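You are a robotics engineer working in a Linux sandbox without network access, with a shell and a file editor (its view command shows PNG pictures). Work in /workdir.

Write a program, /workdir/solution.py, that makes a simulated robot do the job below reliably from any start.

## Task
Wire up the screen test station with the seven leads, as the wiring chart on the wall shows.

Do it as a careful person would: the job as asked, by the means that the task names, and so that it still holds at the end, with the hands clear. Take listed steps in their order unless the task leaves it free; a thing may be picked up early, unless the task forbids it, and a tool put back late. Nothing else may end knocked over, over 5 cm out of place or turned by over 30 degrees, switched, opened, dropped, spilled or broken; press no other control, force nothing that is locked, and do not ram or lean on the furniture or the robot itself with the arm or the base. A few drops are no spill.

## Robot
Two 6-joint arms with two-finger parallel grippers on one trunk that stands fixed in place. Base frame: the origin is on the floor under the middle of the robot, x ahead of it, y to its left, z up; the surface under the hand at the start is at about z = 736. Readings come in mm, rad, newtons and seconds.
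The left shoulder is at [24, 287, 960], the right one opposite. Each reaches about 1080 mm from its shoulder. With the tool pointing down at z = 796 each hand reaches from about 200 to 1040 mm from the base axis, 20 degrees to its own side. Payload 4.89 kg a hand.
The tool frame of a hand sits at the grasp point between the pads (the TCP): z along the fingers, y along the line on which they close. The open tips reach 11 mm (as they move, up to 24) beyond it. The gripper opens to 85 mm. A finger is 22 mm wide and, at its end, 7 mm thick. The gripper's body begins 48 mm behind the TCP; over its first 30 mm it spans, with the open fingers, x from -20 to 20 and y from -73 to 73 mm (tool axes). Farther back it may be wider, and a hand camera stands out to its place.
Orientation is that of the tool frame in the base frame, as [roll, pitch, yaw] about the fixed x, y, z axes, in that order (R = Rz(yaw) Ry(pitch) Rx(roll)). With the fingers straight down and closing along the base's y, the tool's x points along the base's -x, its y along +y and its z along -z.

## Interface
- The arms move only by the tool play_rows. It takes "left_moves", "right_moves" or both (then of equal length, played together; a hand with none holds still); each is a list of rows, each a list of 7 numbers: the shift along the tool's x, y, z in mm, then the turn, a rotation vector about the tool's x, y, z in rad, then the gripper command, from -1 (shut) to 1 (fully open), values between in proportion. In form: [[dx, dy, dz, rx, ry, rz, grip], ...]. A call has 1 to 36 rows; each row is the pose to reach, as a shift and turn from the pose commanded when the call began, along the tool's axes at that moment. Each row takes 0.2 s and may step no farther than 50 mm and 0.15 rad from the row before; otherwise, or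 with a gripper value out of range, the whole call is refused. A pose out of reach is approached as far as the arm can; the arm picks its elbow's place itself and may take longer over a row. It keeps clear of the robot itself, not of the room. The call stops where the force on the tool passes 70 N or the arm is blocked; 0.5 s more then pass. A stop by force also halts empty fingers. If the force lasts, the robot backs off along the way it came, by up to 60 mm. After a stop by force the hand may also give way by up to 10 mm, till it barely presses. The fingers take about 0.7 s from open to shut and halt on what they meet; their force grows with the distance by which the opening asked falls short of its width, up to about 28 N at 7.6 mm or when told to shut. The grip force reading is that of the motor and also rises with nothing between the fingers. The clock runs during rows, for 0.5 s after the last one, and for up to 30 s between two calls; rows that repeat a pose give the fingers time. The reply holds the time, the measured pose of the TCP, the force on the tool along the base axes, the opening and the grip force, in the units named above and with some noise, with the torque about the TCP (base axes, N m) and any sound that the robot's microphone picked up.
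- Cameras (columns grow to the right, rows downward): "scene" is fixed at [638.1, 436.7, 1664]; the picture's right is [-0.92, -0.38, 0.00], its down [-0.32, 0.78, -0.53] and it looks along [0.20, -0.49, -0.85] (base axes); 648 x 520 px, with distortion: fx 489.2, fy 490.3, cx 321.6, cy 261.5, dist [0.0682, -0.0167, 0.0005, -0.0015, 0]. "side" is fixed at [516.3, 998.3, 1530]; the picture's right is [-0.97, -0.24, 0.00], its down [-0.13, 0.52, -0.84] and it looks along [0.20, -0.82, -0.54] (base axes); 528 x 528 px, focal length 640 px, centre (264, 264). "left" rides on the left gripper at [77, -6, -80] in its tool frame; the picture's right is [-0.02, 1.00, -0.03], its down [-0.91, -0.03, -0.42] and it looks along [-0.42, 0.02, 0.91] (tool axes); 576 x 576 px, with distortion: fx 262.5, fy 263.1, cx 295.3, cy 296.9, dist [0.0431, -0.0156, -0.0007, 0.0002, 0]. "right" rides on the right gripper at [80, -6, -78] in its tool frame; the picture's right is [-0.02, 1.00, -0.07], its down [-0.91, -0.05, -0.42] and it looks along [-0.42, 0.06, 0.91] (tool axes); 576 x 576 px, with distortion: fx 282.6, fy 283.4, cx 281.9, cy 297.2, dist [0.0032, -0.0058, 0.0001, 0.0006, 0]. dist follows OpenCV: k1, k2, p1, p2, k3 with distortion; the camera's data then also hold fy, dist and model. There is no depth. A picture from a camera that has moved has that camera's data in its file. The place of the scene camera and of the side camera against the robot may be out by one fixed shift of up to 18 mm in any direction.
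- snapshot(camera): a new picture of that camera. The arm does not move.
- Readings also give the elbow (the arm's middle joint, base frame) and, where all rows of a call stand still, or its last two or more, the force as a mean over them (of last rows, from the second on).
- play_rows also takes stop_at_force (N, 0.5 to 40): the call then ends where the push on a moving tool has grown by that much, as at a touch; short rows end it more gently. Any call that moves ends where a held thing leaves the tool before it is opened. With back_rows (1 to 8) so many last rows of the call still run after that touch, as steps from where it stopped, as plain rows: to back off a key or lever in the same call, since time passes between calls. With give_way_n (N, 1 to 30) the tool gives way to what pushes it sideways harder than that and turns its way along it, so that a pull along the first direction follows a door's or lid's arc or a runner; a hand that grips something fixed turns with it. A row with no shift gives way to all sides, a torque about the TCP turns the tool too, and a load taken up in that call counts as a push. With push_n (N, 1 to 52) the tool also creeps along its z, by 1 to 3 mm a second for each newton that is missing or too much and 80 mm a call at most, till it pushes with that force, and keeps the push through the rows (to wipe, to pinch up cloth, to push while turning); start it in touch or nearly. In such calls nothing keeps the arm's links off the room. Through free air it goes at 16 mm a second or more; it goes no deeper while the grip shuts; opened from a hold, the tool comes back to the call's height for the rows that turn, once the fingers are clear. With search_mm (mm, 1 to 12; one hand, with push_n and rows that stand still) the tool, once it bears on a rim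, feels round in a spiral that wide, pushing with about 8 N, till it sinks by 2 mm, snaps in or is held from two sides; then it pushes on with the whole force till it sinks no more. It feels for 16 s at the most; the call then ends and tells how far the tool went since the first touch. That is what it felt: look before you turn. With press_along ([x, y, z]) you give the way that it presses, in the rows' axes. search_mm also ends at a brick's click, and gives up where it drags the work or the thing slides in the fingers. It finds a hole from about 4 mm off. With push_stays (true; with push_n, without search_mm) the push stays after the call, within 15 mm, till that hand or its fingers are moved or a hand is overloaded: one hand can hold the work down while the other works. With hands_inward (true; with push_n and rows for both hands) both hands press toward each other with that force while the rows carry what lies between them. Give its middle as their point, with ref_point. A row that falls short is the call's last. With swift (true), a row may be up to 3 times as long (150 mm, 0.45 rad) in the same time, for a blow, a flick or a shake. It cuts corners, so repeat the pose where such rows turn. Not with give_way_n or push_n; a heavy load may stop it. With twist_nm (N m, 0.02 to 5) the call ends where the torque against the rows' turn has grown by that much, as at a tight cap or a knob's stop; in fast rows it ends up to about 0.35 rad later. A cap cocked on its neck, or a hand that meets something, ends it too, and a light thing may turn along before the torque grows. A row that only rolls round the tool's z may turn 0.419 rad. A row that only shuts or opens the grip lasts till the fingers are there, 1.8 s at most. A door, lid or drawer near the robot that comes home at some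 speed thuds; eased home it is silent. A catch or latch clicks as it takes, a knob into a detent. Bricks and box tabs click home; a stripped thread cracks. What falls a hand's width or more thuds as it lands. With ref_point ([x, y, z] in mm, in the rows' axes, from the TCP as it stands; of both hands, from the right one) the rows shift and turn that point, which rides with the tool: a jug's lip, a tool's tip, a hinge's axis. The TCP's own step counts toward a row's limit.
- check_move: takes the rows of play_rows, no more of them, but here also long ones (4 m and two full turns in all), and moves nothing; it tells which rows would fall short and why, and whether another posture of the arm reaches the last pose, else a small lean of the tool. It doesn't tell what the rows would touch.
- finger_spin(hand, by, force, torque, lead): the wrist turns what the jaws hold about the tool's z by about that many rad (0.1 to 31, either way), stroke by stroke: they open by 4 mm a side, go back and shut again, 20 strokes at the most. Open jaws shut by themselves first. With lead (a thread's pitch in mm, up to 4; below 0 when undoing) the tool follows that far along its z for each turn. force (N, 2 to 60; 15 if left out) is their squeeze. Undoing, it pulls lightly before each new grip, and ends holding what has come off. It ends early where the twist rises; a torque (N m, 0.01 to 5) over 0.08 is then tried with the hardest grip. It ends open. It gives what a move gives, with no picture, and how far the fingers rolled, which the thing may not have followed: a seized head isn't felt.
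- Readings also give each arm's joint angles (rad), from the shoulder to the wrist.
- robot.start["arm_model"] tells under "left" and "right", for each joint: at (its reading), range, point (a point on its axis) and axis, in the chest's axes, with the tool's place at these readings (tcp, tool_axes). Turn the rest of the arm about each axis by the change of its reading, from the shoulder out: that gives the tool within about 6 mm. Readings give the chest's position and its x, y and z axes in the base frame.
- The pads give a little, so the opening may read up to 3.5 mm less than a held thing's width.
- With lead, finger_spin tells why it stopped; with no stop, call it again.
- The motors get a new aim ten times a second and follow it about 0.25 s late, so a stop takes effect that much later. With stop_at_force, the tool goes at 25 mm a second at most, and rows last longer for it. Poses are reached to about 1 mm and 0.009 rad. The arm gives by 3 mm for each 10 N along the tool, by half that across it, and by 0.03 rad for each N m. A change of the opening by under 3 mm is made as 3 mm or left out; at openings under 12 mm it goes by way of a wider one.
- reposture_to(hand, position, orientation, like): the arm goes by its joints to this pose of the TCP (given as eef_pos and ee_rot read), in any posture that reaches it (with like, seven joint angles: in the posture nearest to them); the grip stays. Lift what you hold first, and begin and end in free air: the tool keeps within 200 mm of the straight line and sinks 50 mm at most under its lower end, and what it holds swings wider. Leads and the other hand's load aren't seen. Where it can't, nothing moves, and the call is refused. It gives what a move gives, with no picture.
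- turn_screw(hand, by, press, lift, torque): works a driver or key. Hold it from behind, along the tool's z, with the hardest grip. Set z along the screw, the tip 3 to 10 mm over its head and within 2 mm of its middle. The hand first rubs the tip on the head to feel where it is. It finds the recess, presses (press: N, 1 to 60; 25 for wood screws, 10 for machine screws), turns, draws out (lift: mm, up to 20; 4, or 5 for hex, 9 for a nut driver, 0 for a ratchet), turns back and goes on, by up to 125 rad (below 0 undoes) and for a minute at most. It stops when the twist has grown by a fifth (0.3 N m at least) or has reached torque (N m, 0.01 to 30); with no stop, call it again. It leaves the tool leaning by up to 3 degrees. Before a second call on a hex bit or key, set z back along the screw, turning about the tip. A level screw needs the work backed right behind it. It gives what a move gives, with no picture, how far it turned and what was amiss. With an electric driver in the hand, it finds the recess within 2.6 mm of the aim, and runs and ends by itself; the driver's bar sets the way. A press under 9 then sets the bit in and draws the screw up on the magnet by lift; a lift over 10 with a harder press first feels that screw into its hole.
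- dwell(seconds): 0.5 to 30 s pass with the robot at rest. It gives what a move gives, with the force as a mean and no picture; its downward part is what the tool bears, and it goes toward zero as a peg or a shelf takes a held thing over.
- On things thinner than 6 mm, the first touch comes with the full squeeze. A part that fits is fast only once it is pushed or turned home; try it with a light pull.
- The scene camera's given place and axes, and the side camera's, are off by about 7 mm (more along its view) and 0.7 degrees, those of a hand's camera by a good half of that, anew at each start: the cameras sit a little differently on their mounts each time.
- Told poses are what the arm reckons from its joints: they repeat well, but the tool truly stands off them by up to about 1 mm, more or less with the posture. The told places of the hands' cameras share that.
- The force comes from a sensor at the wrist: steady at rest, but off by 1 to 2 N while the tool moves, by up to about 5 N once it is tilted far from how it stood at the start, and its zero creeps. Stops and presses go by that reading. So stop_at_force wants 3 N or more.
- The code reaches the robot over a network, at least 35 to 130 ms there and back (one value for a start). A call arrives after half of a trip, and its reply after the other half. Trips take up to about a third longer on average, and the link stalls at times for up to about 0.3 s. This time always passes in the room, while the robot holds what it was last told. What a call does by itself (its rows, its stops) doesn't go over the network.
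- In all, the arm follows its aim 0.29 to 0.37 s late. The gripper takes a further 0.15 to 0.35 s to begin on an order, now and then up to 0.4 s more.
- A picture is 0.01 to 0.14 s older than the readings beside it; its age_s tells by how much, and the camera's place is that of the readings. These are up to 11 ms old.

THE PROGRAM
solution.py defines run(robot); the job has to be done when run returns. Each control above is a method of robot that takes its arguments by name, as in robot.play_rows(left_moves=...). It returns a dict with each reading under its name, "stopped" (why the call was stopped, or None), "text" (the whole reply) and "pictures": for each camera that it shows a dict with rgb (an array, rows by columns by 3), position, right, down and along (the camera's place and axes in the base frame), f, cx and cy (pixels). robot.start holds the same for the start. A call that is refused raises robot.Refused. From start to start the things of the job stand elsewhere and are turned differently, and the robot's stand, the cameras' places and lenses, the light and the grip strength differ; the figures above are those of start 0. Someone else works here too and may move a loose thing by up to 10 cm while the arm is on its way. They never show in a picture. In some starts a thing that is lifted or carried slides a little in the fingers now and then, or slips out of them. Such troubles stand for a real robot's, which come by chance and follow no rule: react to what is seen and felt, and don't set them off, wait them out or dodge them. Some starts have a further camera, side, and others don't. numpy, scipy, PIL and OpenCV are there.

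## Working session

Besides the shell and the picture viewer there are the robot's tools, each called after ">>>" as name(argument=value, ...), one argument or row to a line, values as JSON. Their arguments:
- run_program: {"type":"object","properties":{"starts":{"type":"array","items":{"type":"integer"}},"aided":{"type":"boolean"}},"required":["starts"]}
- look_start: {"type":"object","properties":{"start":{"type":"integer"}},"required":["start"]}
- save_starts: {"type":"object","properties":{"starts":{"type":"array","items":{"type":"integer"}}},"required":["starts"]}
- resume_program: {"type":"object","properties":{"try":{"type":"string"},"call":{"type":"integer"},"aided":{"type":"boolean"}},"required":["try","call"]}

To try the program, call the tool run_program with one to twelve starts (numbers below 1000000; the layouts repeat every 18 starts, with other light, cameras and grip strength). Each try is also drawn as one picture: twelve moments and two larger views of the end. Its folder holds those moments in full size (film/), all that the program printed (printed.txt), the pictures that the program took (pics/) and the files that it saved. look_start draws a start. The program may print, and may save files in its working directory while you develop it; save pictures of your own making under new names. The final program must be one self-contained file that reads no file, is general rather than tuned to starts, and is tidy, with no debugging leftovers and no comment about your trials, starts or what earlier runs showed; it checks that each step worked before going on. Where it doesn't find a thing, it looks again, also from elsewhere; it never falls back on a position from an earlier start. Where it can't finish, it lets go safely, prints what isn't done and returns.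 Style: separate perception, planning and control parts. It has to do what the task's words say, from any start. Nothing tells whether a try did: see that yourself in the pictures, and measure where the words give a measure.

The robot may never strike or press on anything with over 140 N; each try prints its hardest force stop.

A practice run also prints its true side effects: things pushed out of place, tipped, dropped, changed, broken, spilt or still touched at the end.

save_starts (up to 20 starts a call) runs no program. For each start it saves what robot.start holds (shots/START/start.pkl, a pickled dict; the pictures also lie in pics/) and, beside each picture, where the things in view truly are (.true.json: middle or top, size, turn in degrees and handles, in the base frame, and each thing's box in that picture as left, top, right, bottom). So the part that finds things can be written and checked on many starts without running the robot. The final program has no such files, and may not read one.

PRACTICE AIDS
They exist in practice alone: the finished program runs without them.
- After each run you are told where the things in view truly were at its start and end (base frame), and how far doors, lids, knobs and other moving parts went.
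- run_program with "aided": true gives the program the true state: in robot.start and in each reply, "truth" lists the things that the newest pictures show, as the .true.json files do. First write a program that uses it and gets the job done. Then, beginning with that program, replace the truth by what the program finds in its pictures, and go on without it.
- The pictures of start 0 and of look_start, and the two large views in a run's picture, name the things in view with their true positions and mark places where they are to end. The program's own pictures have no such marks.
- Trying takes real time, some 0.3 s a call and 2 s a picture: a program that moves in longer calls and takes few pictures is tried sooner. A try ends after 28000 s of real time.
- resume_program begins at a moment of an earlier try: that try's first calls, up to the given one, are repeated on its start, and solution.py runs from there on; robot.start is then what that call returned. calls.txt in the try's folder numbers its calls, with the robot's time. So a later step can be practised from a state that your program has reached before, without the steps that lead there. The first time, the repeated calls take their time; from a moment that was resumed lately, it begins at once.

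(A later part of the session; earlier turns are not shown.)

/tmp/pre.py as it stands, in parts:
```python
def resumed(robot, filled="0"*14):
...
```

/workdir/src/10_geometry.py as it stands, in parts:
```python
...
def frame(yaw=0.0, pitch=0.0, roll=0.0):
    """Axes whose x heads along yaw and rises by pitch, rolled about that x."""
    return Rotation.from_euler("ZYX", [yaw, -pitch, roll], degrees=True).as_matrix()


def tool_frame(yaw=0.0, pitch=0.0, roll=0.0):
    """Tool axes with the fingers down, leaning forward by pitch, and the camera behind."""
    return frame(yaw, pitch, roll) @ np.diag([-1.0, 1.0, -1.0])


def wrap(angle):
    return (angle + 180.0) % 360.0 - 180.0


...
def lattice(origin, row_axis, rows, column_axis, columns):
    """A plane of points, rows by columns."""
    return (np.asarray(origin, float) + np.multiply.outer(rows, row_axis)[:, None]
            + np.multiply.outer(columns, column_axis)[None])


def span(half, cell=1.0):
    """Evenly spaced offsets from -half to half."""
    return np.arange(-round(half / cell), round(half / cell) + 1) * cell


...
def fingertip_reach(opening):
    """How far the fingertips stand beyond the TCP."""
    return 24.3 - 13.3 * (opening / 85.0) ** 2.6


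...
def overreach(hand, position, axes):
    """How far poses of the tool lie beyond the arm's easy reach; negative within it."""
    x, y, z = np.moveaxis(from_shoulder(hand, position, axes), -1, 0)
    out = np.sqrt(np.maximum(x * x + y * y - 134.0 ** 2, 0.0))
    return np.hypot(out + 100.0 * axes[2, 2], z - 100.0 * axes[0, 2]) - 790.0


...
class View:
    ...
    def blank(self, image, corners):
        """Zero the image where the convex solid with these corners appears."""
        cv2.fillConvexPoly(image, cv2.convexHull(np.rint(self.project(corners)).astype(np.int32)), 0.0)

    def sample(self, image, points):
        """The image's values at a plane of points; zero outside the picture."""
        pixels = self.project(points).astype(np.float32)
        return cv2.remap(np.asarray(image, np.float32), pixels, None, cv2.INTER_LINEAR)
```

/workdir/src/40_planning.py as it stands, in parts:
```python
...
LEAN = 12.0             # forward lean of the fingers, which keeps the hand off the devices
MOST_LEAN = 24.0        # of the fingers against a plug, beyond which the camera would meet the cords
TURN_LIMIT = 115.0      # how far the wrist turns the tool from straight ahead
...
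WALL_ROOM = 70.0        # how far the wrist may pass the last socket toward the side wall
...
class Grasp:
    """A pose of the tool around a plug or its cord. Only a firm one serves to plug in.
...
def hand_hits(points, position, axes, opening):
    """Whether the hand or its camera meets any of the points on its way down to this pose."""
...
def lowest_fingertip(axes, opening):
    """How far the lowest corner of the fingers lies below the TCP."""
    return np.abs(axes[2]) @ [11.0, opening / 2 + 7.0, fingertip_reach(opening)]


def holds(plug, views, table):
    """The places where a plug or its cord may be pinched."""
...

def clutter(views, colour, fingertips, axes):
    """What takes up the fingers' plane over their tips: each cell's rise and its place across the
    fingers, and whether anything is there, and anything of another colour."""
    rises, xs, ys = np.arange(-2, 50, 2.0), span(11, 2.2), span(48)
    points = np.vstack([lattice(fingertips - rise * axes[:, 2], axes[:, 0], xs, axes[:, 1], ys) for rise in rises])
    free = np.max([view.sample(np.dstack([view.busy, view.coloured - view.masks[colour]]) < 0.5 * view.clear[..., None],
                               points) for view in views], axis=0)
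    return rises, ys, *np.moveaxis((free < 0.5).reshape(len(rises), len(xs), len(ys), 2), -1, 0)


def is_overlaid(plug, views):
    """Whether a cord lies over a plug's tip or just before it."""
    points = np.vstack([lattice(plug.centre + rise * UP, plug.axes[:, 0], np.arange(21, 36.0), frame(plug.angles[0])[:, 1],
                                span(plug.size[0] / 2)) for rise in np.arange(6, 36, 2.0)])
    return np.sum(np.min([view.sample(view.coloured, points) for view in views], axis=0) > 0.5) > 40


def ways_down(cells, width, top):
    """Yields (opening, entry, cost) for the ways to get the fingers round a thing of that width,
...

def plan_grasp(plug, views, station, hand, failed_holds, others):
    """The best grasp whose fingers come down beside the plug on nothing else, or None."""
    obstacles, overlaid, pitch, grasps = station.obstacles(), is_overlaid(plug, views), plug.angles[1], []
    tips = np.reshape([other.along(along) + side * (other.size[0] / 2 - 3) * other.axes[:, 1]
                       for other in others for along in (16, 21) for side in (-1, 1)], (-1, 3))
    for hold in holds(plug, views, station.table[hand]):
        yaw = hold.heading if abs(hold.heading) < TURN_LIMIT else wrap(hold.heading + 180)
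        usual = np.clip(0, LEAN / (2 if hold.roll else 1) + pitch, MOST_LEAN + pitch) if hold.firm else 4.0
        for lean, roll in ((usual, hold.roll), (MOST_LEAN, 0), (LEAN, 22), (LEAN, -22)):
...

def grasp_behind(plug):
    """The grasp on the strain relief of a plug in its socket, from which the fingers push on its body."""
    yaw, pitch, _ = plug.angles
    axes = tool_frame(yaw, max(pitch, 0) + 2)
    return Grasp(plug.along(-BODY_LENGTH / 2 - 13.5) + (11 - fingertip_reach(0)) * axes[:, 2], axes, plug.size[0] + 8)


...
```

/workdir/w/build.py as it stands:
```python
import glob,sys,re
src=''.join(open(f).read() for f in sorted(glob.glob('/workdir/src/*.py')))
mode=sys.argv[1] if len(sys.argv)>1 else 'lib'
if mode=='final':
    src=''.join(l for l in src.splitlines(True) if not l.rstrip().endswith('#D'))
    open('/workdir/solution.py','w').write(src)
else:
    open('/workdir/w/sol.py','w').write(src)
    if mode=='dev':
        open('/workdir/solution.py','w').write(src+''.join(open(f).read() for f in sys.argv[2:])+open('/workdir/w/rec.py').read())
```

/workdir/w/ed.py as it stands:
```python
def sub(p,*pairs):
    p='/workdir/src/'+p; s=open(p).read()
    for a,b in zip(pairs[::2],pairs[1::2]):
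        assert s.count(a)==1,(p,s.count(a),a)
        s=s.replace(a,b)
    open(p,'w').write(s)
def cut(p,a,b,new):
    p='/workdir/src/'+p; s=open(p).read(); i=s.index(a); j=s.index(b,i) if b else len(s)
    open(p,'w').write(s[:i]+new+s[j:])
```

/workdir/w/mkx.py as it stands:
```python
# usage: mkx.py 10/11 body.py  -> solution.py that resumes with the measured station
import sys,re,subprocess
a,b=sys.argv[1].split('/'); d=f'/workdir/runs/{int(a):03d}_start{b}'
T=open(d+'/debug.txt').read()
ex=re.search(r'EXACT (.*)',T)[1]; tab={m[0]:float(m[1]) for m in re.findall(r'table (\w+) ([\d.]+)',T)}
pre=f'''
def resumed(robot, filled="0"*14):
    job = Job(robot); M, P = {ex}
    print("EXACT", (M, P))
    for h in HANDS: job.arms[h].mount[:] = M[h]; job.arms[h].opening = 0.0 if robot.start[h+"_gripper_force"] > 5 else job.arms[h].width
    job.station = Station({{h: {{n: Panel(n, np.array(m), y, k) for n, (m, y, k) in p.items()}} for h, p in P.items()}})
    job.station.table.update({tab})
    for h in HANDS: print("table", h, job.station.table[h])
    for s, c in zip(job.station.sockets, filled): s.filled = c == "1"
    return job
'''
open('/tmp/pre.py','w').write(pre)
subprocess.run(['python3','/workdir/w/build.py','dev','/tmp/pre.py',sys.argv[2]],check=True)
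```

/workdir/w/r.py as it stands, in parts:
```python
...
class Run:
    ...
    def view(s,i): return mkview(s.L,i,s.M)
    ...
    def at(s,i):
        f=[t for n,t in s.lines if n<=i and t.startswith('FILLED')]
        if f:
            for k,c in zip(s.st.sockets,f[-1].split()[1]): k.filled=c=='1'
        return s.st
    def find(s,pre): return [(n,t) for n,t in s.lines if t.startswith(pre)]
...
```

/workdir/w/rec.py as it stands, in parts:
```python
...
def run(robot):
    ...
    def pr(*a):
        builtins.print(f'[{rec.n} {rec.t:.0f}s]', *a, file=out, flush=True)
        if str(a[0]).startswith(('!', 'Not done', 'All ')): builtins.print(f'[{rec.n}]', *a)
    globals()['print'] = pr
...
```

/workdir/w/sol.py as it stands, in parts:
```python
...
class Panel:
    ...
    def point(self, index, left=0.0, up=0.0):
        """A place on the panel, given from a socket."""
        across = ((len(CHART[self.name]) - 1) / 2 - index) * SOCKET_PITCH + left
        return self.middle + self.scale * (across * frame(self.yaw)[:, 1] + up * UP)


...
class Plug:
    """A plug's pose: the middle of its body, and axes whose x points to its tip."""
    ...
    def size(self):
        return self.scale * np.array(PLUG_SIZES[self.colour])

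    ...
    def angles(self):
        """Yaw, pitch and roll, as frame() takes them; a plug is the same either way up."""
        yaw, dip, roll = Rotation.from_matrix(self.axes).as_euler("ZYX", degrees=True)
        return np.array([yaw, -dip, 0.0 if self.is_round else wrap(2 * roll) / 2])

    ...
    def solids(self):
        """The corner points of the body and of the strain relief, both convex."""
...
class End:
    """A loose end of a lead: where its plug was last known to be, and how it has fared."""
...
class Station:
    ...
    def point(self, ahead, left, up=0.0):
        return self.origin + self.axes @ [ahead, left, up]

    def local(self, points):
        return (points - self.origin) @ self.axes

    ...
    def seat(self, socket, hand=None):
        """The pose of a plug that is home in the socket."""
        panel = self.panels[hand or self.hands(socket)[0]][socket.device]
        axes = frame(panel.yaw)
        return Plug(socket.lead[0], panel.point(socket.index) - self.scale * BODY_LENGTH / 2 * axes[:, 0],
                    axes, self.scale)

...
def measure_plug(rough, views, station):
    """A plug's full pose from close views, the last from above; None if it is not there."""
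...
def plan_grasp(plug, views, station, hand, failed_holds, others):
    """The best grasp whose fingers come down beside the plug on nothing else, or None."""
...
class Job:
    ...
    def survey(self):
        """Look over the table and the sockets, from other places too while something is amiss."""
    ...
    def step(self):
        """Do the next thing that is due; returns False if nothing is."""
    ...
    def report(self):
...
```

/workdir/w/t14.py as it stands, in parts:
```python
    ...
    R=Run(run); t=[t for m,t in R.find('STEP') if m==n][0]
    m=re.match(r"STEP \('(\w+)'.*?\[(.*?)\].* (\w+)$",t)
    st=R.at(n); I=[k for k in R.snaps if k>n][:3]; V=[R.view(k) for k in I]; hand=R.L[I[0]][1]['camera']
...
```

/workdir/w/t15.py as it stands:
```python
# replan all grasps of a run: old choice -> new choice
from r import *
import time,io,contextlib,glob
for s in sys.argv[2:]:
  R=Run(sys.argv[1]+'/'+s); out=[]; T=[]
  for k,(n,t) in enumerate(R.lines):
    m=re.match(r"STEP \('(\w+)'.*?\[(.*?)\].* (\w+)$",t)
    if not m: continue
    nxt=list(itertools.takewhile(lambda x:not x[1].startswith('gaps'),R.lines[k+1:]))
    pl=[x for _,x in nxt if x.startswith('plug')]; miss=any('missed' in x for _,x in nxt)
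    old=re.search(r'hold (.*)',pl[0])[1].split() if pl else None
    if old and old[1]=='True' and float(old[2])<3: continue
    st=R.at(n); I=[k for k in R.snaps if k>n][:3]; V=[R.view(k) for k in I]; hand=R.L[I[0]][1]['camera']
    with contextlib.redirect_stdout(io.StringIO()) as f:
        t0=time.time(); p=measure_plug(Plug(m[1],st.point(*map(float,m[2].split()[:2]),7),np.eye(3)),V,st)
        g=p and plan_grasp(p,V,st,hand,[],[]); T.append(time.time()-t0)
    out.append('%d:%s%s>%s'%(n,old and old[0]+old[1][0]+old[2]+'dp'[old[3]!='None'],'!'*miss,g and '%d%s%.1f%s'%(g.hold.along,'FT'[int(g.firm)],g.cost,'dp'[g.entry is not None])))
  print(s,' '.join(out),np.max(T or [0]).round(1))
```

```bash
cd /workdir/w && cat > t18.py <<'E'
from r import *
R=Run('15/11'); n=1552; t=[t for m,t in R.find('STEP') if m==n][0]
m=re.match(r"STEP \('(\w+)'.*?\[(.*?)\].* (\w+)$",t)
st=R.at(n); I=[k for k in R.snaps if k>n][:3]; V=[R.view(k) for k in I]; hand='left'
p=measure_plug(Plug(m[1],st.point(*map(float,m[2].split()[:2]),7),np.eye(3)),V,st)
W=sol.ways_down; k=[0]
def wd(cells,width,top):
    r=list(W(cells,width,top)); k[0]+=1
    if k[0] in(1,6): print(width,top,r); print('\n'.join(''.join(str(min(9,c)) if c else '.' for c in row) for row in cells[2].sum(axis=1)[12::-1]))
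    return r
sol.ways_down=wd
plan_grasp(p,V,st,hand,[],[])
E
python3 t18.py
```

```text
guess 2 [(10.2, 38, 0.93), (10.2, -47, 0.58), (10.2, 38, 0.93), (10.1, -47, 0.57), (10.2, 38, 0.93)]
19.79485184302382 18.39984517815984 [(26.79485184302382, None, 0.0), (26.79485184302382, array([  0. , -20. , -18.4]), 0.8), (24.19485184302382, None, 0.6499999999999999), (24.19485184302382, array([  0. , -20. , -18.4]), 1.45)]
.......................................................2544......................................
.....................................................276772......................................
...................................................48999884......................................
.................................................5999999981......................................
...............................................599999999991......................................
.............................................5999999999999.......................................
...........................................799999999999999.......................................
........................................169999999999999999......................................1
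.......................................8999999999999999998.....................................11
......................................39999999999999999987....................................112
......................................79999999999999998882......................12232122221212132
......................................89999999999999988871.....................112233333333232343
......................................8999999999999887776........................2232212223232253
20.124502264998114 22.01932855232505 [(27.124502264998114, None, 0.0), (27.124502264998114, array([  0., -20., -22.]), 0.8), (24.524502264998112, None, 0.6499999999999999), (24.524502264998112, array([  0., -20., -22.]), 1.45)]
.......................................................................................12211.....
.........................................................33.............................12211....
......................................................24664...............................221....
..................................................246567771...............................1121...
...............................................125897777771................................111...
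..............................................4789998888772................................111211
...........................................237899999988888.................................112212
.........................................13469999999888887.................................112222
.......................................23567999999999988871.................................11222
.......................................4678999999999988877...................................1223
......................................36789999999998888876....................................233
......................................59999999999998987776..............................112122323
......................................58999999999998977763.........................11122232233223
grasps False -3:6.0/6.8 -6:6.4/7.2 -10:6.9/7.7 5:7.0/7.8 13:8.0/8.8 -27:28.1/27.5 -35:20.3/18.9 -43:10.9/9.5 -51:8.3/9.1 -59:8.5/9.3 -67:8.7/9.5 -75:28.6/29.4 -83:32.7/33.5 -91:35.3/36.1 -99:20.0/20.8 -107:9.7/10.5 -115:9.9/10.7 -123:11.5/10.9 -131:20.4/11.1 -139:30.1/11.3
```

```bash
cd /workdir/w && python3 - <<'E'
from ed import *
cut('40_planning.py','def plan_grasp(','def grasp_behind(','''def approaches(plug, hold):
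    """Tool axes to take a hold with, best first: (axes, whether the grasp is firm, cost)."""
    yaw = hold.heading if abs(hold.heading) < TURN_LIMIT else wrap(hold.heading + 180)
    pitch = plug.angles[1]
    if hold.roll:
        for lean in (6, 14, 22):
            yield frame(yaw, pitch, hold.roll) @ tool_frame(0, max(lean, min(-pitch, MOST_LEAN))), True, 1 + lean / 8
        return
    yield tool_frame(yaw, np.clip(0, LEAN + pitch, MOST_LEAN + pitch) if hold.firm else 4.0), hold.firm, 0.0
    yield tool_frame(yaw, MOST_LEAN), hold.firm and not plug.is_round and pitch > -5, 1.5
    for roll in (22, -22):
        yield tool_frame(yaw, LEAN, roll), False, 3.5 + 20 * hold.on_cord


def plan_grasp(plug, views, station, hand, failed_holds, others):
    """The best grasp whose fingers come down beside the plug on nothing else, or None."""
    obstacles, overlaid, on_edge, grasps = station.obstacles(), is_overlaid(plug, views), abs(plug.angles[2]) > 45, []
    tips = np.reshape([other.along(along) + side * (other.size[0] / 2 - 3) * other.axes[:, 1]
                       for other in others for along in (16, 21) for side in (-1, 1)], (-1, 3))
    for hold in holds(plug, views, station.table[hand]):
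        reach, floor = fingertip_reach(hold.width), station.table[hand] + (-0.4 if hold.roll else 0.6)
        for axes, firm, cost in approaches(plug, hold):
            headroom = hold.point[2] - floor - lowest_fingertip(axes, hold.width + 7)
            position = hold.point + min(headroom / -axes[2, 2], 7.0 + 4 * hold.on_cord - reach) * axes[:, 2]
            if (overreach(hand, position, axes) > 12 or hand_hits(obstacles, position, axes, hold.width + 7)
                    or station.local(position - 242 * axes[:, 2])[1] < station.right_end - WALL_ROOM - 15):
                continue
            cost += 6 * (not firm) + 4 * failed_holds.count(hold.along)
            cost += 1 - hold.along / 40 + 2 * on_edge if hold.on_cord else abs(hold.along + 3) / 8
            cells = clutter(views, plug.colour, position + reach * axes[:, 2], axes)
            top = (hold.top + 1.3 - position[2] + lowest_fingertip(axes, hold.width)) / -axes[2, 2]
            for opening, entry, way in ways_down(cells, hold.width, top):
                if entry is None or abs(axes[2, 1]) < 0.1 and not hand_hits(obstacles, position + axes @ entry, axes, 0):
                    way += 6 * hand_hits(tips, position, axes, opening) + 1.5 * (overlaid and entry is None)
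                    grasps.append(Grasp(position, axes, opening, hold, firm, cost + way, entry))
            break
    print("grasps", overlaid, " ".join("%d:%s" % (h, "/".join("%.1f" % min([g.cost for g in grasps if g.hold.along == h and (g.entry is None) == e] or [99]) for e in (True, False))) for h in dict.fromkeys(g.hold.along for g in grasps)))  #D
    return min(grasps, key=lambda grasp: grasp.cost, default=None)


''')
E
python3 build.py; python3 t15.py 15 11 | cut -c1-900; cat > x4.py <<'E'
def run(robot):
    job = resumed(robot, FILL); st = job.station
    for s in st.sockets: s.clicked = s.filled; s.presses = 3
    job.ends = [End(s.lead, st.seat(s)) for s in st.sockets if not s.filled]
    for e, p in zip(job.ends, PLACES): e.plug = replace(e.plug, centre=st.point(*p, 7))
    job.survey()
    for k in range(STEPS):
        if not job.step() or DONE(job): break
        job.survey()
    job.report()
E
grep -E "^\[(732|766) .*(FILLED|survey)" ../runs/015_start11/debug.txt
```

```text
11 610:-51.5F9.2p>-51F11.2p 642:-59.5F9.3p>-51F10.9d 674:-59.5F8.5d>-3F9.2d 703:-91.5F9.3d>-91F11.3d 732:5F8.1p!>5F8.1p 1254:-91.5F9.3d>-91F9.3d 1283:-91.5F9.3d>-91F9.3d 1312:-51.5F9.1p>-51F11.1p 1346:-10F7.6d>-10F7.6d 1375:-51.5F8.9d>-51F8.9d 1404:-43.5F8.9p>-43F8.9p 1436:-10F6.9d>-10F6.9d 1465:-91.5F9.3d>-91F9.3d 1494:-51.5F8.3d>-51F10.3d 1523:-3F6.0d>-3F6.0d 1552:-3F6.0d>-3F6.0d 1581:-3F6.0d>-3F6.0d 1622:-3F6.0d>-3F6.0d 1651:-3F6.0d>-3F6.0d 1680:-3F6.0d>-3F6.0d 1709:-3F6.0d>-3F6.0d 1750:-3F6.0d>-3F6.0d 1791:-3F6.0d>-3F6.0d 1832:-3F6.0d>-3F6.0d 1861:-3F6.0d>-3F6.0d 1902:-3F6.0d>-3F6.0d 1943:-3F6.0d>-3F6.0d 1984:-3F6.0d>-6T5.4d 2025:-3F6.0d>-3F6.0d 2118:-3F6.0d>-3F6.0d 2147:-3F6.0d>-3F6.0d 2176:-3F6.0d>-3F6.0d 2205:-3F6.0d>-3F6.0d 2234:-3F6.0d>-3F6.0d 2263:-3F6.0d>-3F6.0d 2292:-3F6.0d>-3F6.0d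 2321:-3F6.0d>-3F6.0d 2350:-3F6.0d>-3F6.0d 2379:-3F6.0d>-3F6.0d 2408:-3F6.0d>-3F6.0d 2437:-3F6.0
[732 1123s] FILLED 11110100000000
[732 1123s] survey 11 bA(-76,108,82|63) rB(-42,-138,-14|90) bB(-102,-7,22|91) yB(-82,-385,-22|91) gm(-145,-243,22|87) yB(-64,-343,-22|92) bB(-141,-64,59|92) rB(-75,-164,-22|92) gm(-137,-268,37|89) extra [('red', array([  3. , 115.2]), 0.83), ('red', array([ -1.9, 131.4]), 0.64)]
[766 1178s] FILLED 11110100000000
[766 1178s] survey 11 bA(-62,99,75|70) rB(-43,-137,-14|89) bB(-102,-7,22|92) yB(-82,-385,-22|91) gm(-145,-243,22|87) yB(-64,-344,-22|92) bB(-140,-64,59|92) rB(-75,-165,-22|91) gm(-138,-268,37|88) extra [('red', array([  5.6, 115.2]), 0.85), ('red', array([ -1., 132.]), 0.66)]
```

```bash
cd /workdir/w && cat > t18.py <<'E'
from r import *
R=Run('15/11')
for n in (1552,1984,1346):
  t=[t for m,t in R.find('STEP') if m==n][0]
  m=re.match(r"STEP \('(\w+)'.*?\[(.*?)\].* (\w+)$",t)
  st=R.at(n); I=[k for k in R.snaps if k>n][:3]; V=[R.view(k) for k in I]; hand='left'
  p=measure_plug(Plug(m[1],st.point(*map(float,m[2].split()[:2]),7),np.eye(3)),V,st); O=st.obstacles()
  for h in holds(p,V,st.table[hand]):
    if h.roll:
      for axes,firm,c in approaches(p,h):
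        reach=fingertip_reach(h.width); headroom = h.point[2] - st.table[hand]+.4 - lowest_fingertip(axes, h.width + 7)
        d=min(headroom / -axes[2, 2], 7.0 - reach); pos = h.point + d * axes[:, 2]
        hit=[st.local(o) for o in O[::3] if hand_hits(o[None],pos,axes,h.width+7)]
        print(h.along,round(h.roll),c,'depth %.1f'%(d+reach),round(overreach(hand,pos,axes)),hit[:2],len(hit),[round(w[2],1) for w in ways_down(clutter(V,p.colour,pos+reach*axes[:,2],axes),h.width,15)])
E
python3 t18.py
```

```text
guess 2 [(10.2, 38, 0.93), (10.2, -47, 0.58), (10.2, 38, 0.93), (10.1, -47, 0.57), (10.2, 38, 0.93)]
-6.5 23 1.75 depth 0.9 -28 [array([-0. , -4.1, 82. ])] 1 [6.6, 1.5, 22.5, 17.5]
-6.5 23 2.75 depth -0.7 -32 [] 0 [6.6, 5.2, 18.9, 17.5]
-6.5 23 3.75 depth -2.3 -35 [] 0 [6.6, 7.4, 18.2, 19.0]
-10 23 1.75 depth 1.0 -28 [array([-0. , -4.1, 82. ])] 1 [7.3, 2.3, 21.1, 16.0]
-10 23 2.75 depth -0.6 -33 [] 0 [5.8, 5.2, 15.2, 14.6]
-10 23 3.75 depth -2.2 -35 [] 0 [5.8, 6.6, 15.2, 16.0]
guess 2 [(10.1, 38, 0.94), (9.9, -46, 0.59), (10.1, 38, 0.94), (9.3, -46, 0.58), (10.1, 38, 0.94)]
-6.5 23 1.75 depth 0.9 -26 [array([ -0. , -22.1,  82. ]), array([ -0. , -16.1,  74. ])] 2 [2.2, 0.8, 16.7, 12.4]
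-6.5 23 2.75 depth -0.6 -33 [] 0 [2.2, 0.8, 13.1, 11.7]
-6.5 23 3.75 depth -2.2 -38 [] 0 [1.5, 2.3, 12.3, 13.1]
-10 23 1.75 depth 1.0 -27 [array([ -0. , -22.1,  82. ]), array([ -0. , -16.1,  74. ])] 2 [2.2, 0.8, 15.2, 11.7]
-10 23 2.75 depth -0.5 -33 [] 0 [2.2, 1.5, 12.3, 11.7]
-10 23 3.75 depth -2.2 -38 [] 0 [0.7, 1.5, 9.4, 10.2]
guess 2 [(12.2, 43, 0.93), (9.6, -43, 0.5), (12.2, 43, 0.93), (9.9, -69, 0.59), (12.2, 43, 0.93)]
-6.5 25 1.75 depth 0.7 -4 [array([ -0. , -22.1,  82. ]), array([ -0. , -16.1,  74. ])] 20 [32.1, 17.6, 39.3, 27.0]
-6.5 25 2.75 depth -0.9 -1 [array([ -0. , -40.1,  82. ]), array([ -0. , -22.1,  82. ])] 17 [23.4, 20.5, 28.4, 26.3]
-6.5 25 3.75 depth -2.5 4 [array([ -0. , -40.1,  82. ]), array([ -0. , -22.1,  82. ])] 12 [19.0, 19.8, 24.7, 25.5]
-10 25 1.75 depth 0.5 -4 [array([ -0. , -40.1,  82. ]), array([ -0. , -22.1,  82. ])] 20 [21.9, 13.2, 25.5, 18.2]
-10 25 2.75 depth -1.1 0 [array([ -0. , -40.1,  82. ]), array([ -0. , -22.1,  82. ])] 15 [16.8, 17.6, 21.8, 22.6]
-10 25 3.75 depth -2.8 5 [array([ -0. , -40.1,  82. ]), array([ -0. , -22.1,  82. ])] 10 [16.8, 17.6, 21.8, 22.6]
```

```bash
cd /workdir/w && python3 - <<'E'
from ed import *
cut('40_planning.py','def clutter(','def is_overlaid(','''def clutter(views, plug, fingertips, axes):
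    """What takes up the fingers' plane over their tips: each cell's rise and its place across the
    fingers, and whether anything but the plug's body is there, and anything of another colour."""
    rises, xs, ys = np.arange(-2, 50, 2.0), span(11, 2.2), span(48)
    points = np.vstack([lattice(fingertips - rise * axes[:, 2], axes[:, 0], xs, axes[:, 1], ys) for rise in rises])
    seen = []
    for view in views:
        elsewhere = np.ones_like(view.value)
        view.blank(elsewhere, replace(plug, scale=1.1 * plug.scale).solids()[0])
        free = np.dstack([view.busy, view.coloured - view.masks[plug.colour]]) < 0.5 * view.clear[..., None]
        seen.append(view.sample(np.dstack([free, elsewhere]), points) > 0.5)
    empty, not_foreign, off_body = np.moveaxis(np.any(seen, axis=0).reshape(len(rises), len(xs), len(ys), 3), -1, 0)
    return rises, ys, off_body & ~empty | ~not_foreign, ~not_foreign


''')
sub('40_planning.py','clutter(views, plug.colour, position','clutter(views, plug, position')
E
python3 build.py; python3 t15.py 15 11 | cut -c1-900; grep -E "^\[(1254) .*(FILLED|survey)" ../runs/015_start11/debug.txt
```

```text
11 610:-51.5F9.2p>-51F11.2p 642:-59.5F9.3p>-51F10.9d 674:-59.5F8.5d>-3F9.2d 703:-91.5F9.3d>-91F11.3d 732:5F8.1p!>5F8.1p 1254:-91.5F9.3d>-43F8.9p 1283:-91.5F9.3d>-91F9.3d 1312:-51.5F9.1p>-51F11.1p 1346:-10F7.6d>-10F7.6d 1375:-51.5F8.9d>-51F8.9d 1404:-43.5F8.9p>-43F8.9p 1436:-10F6.9d>-10T6.1d 1465:-91.5F9.3d>-6T3.2d 1494:-51.5F8.3d>-51F10.3d 1523:-3F6.0d>-3F6.0d 1552:-3F6.0d>-6T3.2d 1581:-3F6.0d>-6T4.2d 1622:-3F6.0d>-6T4.2d 1651:-3F6.0d>-10T3.6d 1680:-3F6.0d>-10T3.6d 1709:-3F6.0d>-6T3.2d 1750:-3F6.0d>-6T3.2d 1791:-3F6.0d>-6T3.2d 1832:-3F6.0d>-6T3.2d 1861:-3F6.0d>-6T3.2d 1902:-3F6.0d>-6T4.2d 1943:-3F6.0d>-6T3.2d 1984:-3F6.0d>-6T3.2d 2025:-3F6.0d>-6T3.2d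 2118:-3F6.0d>-6T4.2d 2147:-3F6.0d>-10T3.6d 2176:-3F6.0d>-6T4.2d 2205:-3F6.0d>-6T4.2d 2234:-3F6.0d>-10T3.6d 2263:-3F6.0d>-10T3.6d 2292:-3F6.0d>-10T3.6d 2321:-3F6.0d>-6T4.2d 2350:-3F6.0d>-6T4.2d 2379:-3F6.0d>-10T3.6d 2408:-3F6.0d>-6T4.2d 2437:
[1254 1903s] FILLED 11110111111111
[1254 1903s] survey 3 bA(-63,98,75|70) extra [('red', array([  5.2, 113.8]), 0.85), ('red', array([ -1.3, 130.9]), 0.68)]
```

```bash
cd /workdir/w && cat > /tmp/x.py <<'E'
FILL="11110111111111"; PLACES=[(-63,98)]; STEPS=8; DONE=lambda j: False
E
cat x4.py >> /tmp/x.py; python3 mkx.py 15/11 /tmp/x.py
```

```text
(no output)
```

>>> resume_program(
  try="015_start11",
  call=1254,
)

```text
start 11: the program ran to its end; ended at 2113 s after 124 calls; force stops 0; side effects: none; picture: runs/016_start11/film.png
truly, at the start (base frame, mm): blue video lead middle [632.0, 283.0, 741.0]; blue plug middle [731.0, 365.0, 741.0], turned -81.0 degrees; blue plug middle [746.0, 303.0, 741.0], turned -38.0 degrees; red power lead middle [681.0, 219.0, 740.0]; red plug middle [779.0, 136.0, 741.0], turned -142.0 degrees; red plug middle [745.0, 122.0, 741.0], turned -127.0 degrees; yellow touch lead middle [587.0, 104.0, 738.0]; yellow plug middle [721.0, 98.0, 740.0], turned -97.0 degrees; yellow plug middle [671.0, 26.0, 740.0], turned -147.0 degrees; blue video lead middle [606.0, -85.0, 740.0]; blue plug middle [725.0, -3.0, 741.0], turned -67.0 degrees; blue plug middle [685.0, -59.0, 742.0], turned -28.0 degrees; red power lead middle [649.0, -134.0, 738.0]; red plug middle [747.0, -162.0, 742.0], turned -111.0 degrees; red plug middle [781.0, -135.0, 741.0], turned -104.0 degrees; green meter lead middle [568.0, -289.0, 742.0]
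truly, at the end (base frame, mm): blue video lead middle [748.0, 172.0, 755.0]; blue plug middle [825.0, 242.0, 773.0], turned -94.0 degrees; blue plug middle [819.0, 79.0, 774.0], turned -94.0 degrees; red power lead middle [794.0, 175.0, 765.0]; red plug middle [827.0, 280.0, 773.0], turned -89.0 degrees; red plug middle [818.0, 41.0, 773.0], turned -95.0 degrees; yellow touch lead middle [716.0, 120.0, 748.0]; yellow plug middle [822.0, 200.0, 772.0], turned -86.0 degrees; yellow plug middle [821.0, 116.0, 773.0], turned -89.0 degrees; blue video lead middle [699.0, -136.0, 757.0]; blue plug middle [815.0, -37.0, 773.0], turned -92.0 degrees; blue plug middle [808.0, -238.0, 773.0], turned -93.0 degrees; red power lead middle [740.0, -136.0, 759.0]; red plug middle [807.0, -277.0, 773.0], turned -95.0 degrees; red plug middle [817.0, 1.0, 773.0], turned -91.0 degrees; green meter lead middle [707.0, -217.0, 754.0]
[124] All seven leads are plugged in as the chart shows.
real 328 cpu 26
```

```bash
cd /workdir/w; grep -v -E "survey|FILLED|gaps|order|EXACT|guess|grasps" ../runs/016_start11/debug.txt | cut -c1-150
```

```text
[2 0s] table left 735.2820136356094
[2 0s] table right 735.6483915533139
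[14 1919s] STEP ('blue', 'A') [-63.2  98.6   7. ] -> pattern generator left
[20 1931s] plug [-66.8  92.3  10.7] [75.6 -1.7 39.6] 0.89 hold -43.5 False 8.9 [  0.  -20.  -17.4]
[22 1934s] settle blue dz 3.96 [75.7 -1.7 39.4] 0.963 0.91
[24 1940s] parted [  0.  -20.  -17.4] [ 0.2 -0.5 -0.3]
[25 1940s] drift [ 0.  1. -0.] 0
[26 1942s]    >> stopped in row 5 (left hand): the force on the tool changed by as much as was asked; the commanded pose now lies on the row's line, a
[26 1942s] down [-0.7  0.8 -3. ] [0.1 0.4 2.3] opening 14.8/15.0
[27 1944s] held [-14.8  28.1  20.5] width 2.9/18.6 False
[28 1948s] park [-90.   32.9   3. ] 25.1814 33.181396 -51 -40.0
[46 1981s] STEP ('blue', 'A') [-85.1  61.5   7. ] -> pattern generator left
[52 1992s] plug [-86.7  62.4  10.1] [62.6 -3.4 31.8] 0.91 hold -10 False 7.6 None
[54 1997s] settle blue dz 3.58 [62.7 -2.9 32.3] 0.963 0.91
[55 2001s] down [-0.3  0.1  0.4] [-0.3 -0.2  0.3] opening 27.5/27.1
[56 2002s] held [-9.3 -0.2 17.9] width 21.2/18.6 False
[57 2007s] park [-110.   -13.1    3. ] 34.3938 50.3938 -38 -40.0
[75 2037s] STEP ('blue', 'A') [-114.    58.6    7. ] -> pattern generator left
[81 2049s] plug [-115.5   58.9   10.3] [46.3 -2.8 34.7] 0.94 hold -6.5 True 2.2 None
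[83 2054s] settle blue dz 3.62 [46.5 -2.3 34.4] 0.962 0.94
[84 2057s] down [-0.1 -0.2 -0.2] [ 0.  -0.8  0.3] opening 27.5/27.3
[85 2059s] held [-6.3 -0.1 22.9] width 19.7/18.6 True
[89 2067s] inhand [-0.2 -0.1  0. ] 0.73 [-1.  -0.2  0.1] 0.82 19.7
[90 2069s]    push [-13.4  -0.1   0.3] [0. 0. 0.] 19.7 False
[91 2069s]    push [-11.3   0.6   0.1] [-0.3  0.2  0.2] 19.7 False
[92 2070s]    push [-10.2  -0.2   0.3] [-0.5  0.4 -0.2] 19.7 False
[93 2071s]    push [-8.5  0.1 -0.6] [-1.3 -0.7  1.1] 19.1 False
[94 2072s]    push [-8.   0.3 -0.5] [-2.6 -1.1 -1.8] 19.1 False
[95 2073s]    push [-6.9  0.2 -0.6] [-5.2 -0.6  0.1] 19.1 False
[96 2074s]    push [-6.5  0.1 -0.6] [-8.   1.1  1.2] 19.1 False
[97 2075s]    push [-6.1  0.2 -0.5] [-11.6   1.2   2.2] 19.1 False
[98 2082s]    >> stopped in row 5 (left hand): it sank and bears again, or is held from two sides; the commanded pose is now the measured one [-1.5  0
[98 2082s] searched blue ['the left tool went since the first touch: [1.8, 1.1, 0.3]']
[98 2082s]    push [-4.7 -0.1 -0.3] [-1.4  0.8  0. ] 18.8 False
[99 2083s]    push [-4.6 -0.1 -0.3] [-3.9  0.4  0.4] 18.8 False
[100 2084s]    push [-4.6 -0.1 -0.2] [-10.5   2.3   1.9] 18.8 False
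[101 2085s]    push [-4.6 -0.1 -0.3] [-13.3   2.6   2.5] 18.8 False
[102 2086s]    push [-4.6 -0.1 -0.3] [-18.5   1.8   3.5] 18.8 False
[103 2086s]    push [-3.  -0.4 -0.6] [-17.7   2.9   3.9] 18.8 False
[104 2087s]    push [-1.3 -0.4 -0.6] [-14.1   1.6   1.5] 18.8 False
[105 2088s]    push [-1.3 -0.3 -0.6] [-16.7   2.1   2.5] 18.8 False
[106 2089s]    push [-1.3 -0.3 -0.6] [-20.9   3.9   2.8] 18.8 False
[107 2090s]    >> None [-7.4 -1.2  0.9] snap
[108 2091s]    rest [-0.6 -0.4 -0.5] [-2.7 -0.6 -1.2]
[124 2113s] All seven leads are plugged in as the chart shows.
```

```bash
cd /workdir/w && sed -i "s/startswith(('!', 'Not done', 'All '))/startswith(('! steps', 'Not done', 'All ', 'Stopped'))/" rec.py && python3 build.py dev && rm -rf src_v4 && cp -r ../src src_v4
```

```text
(no output)
```

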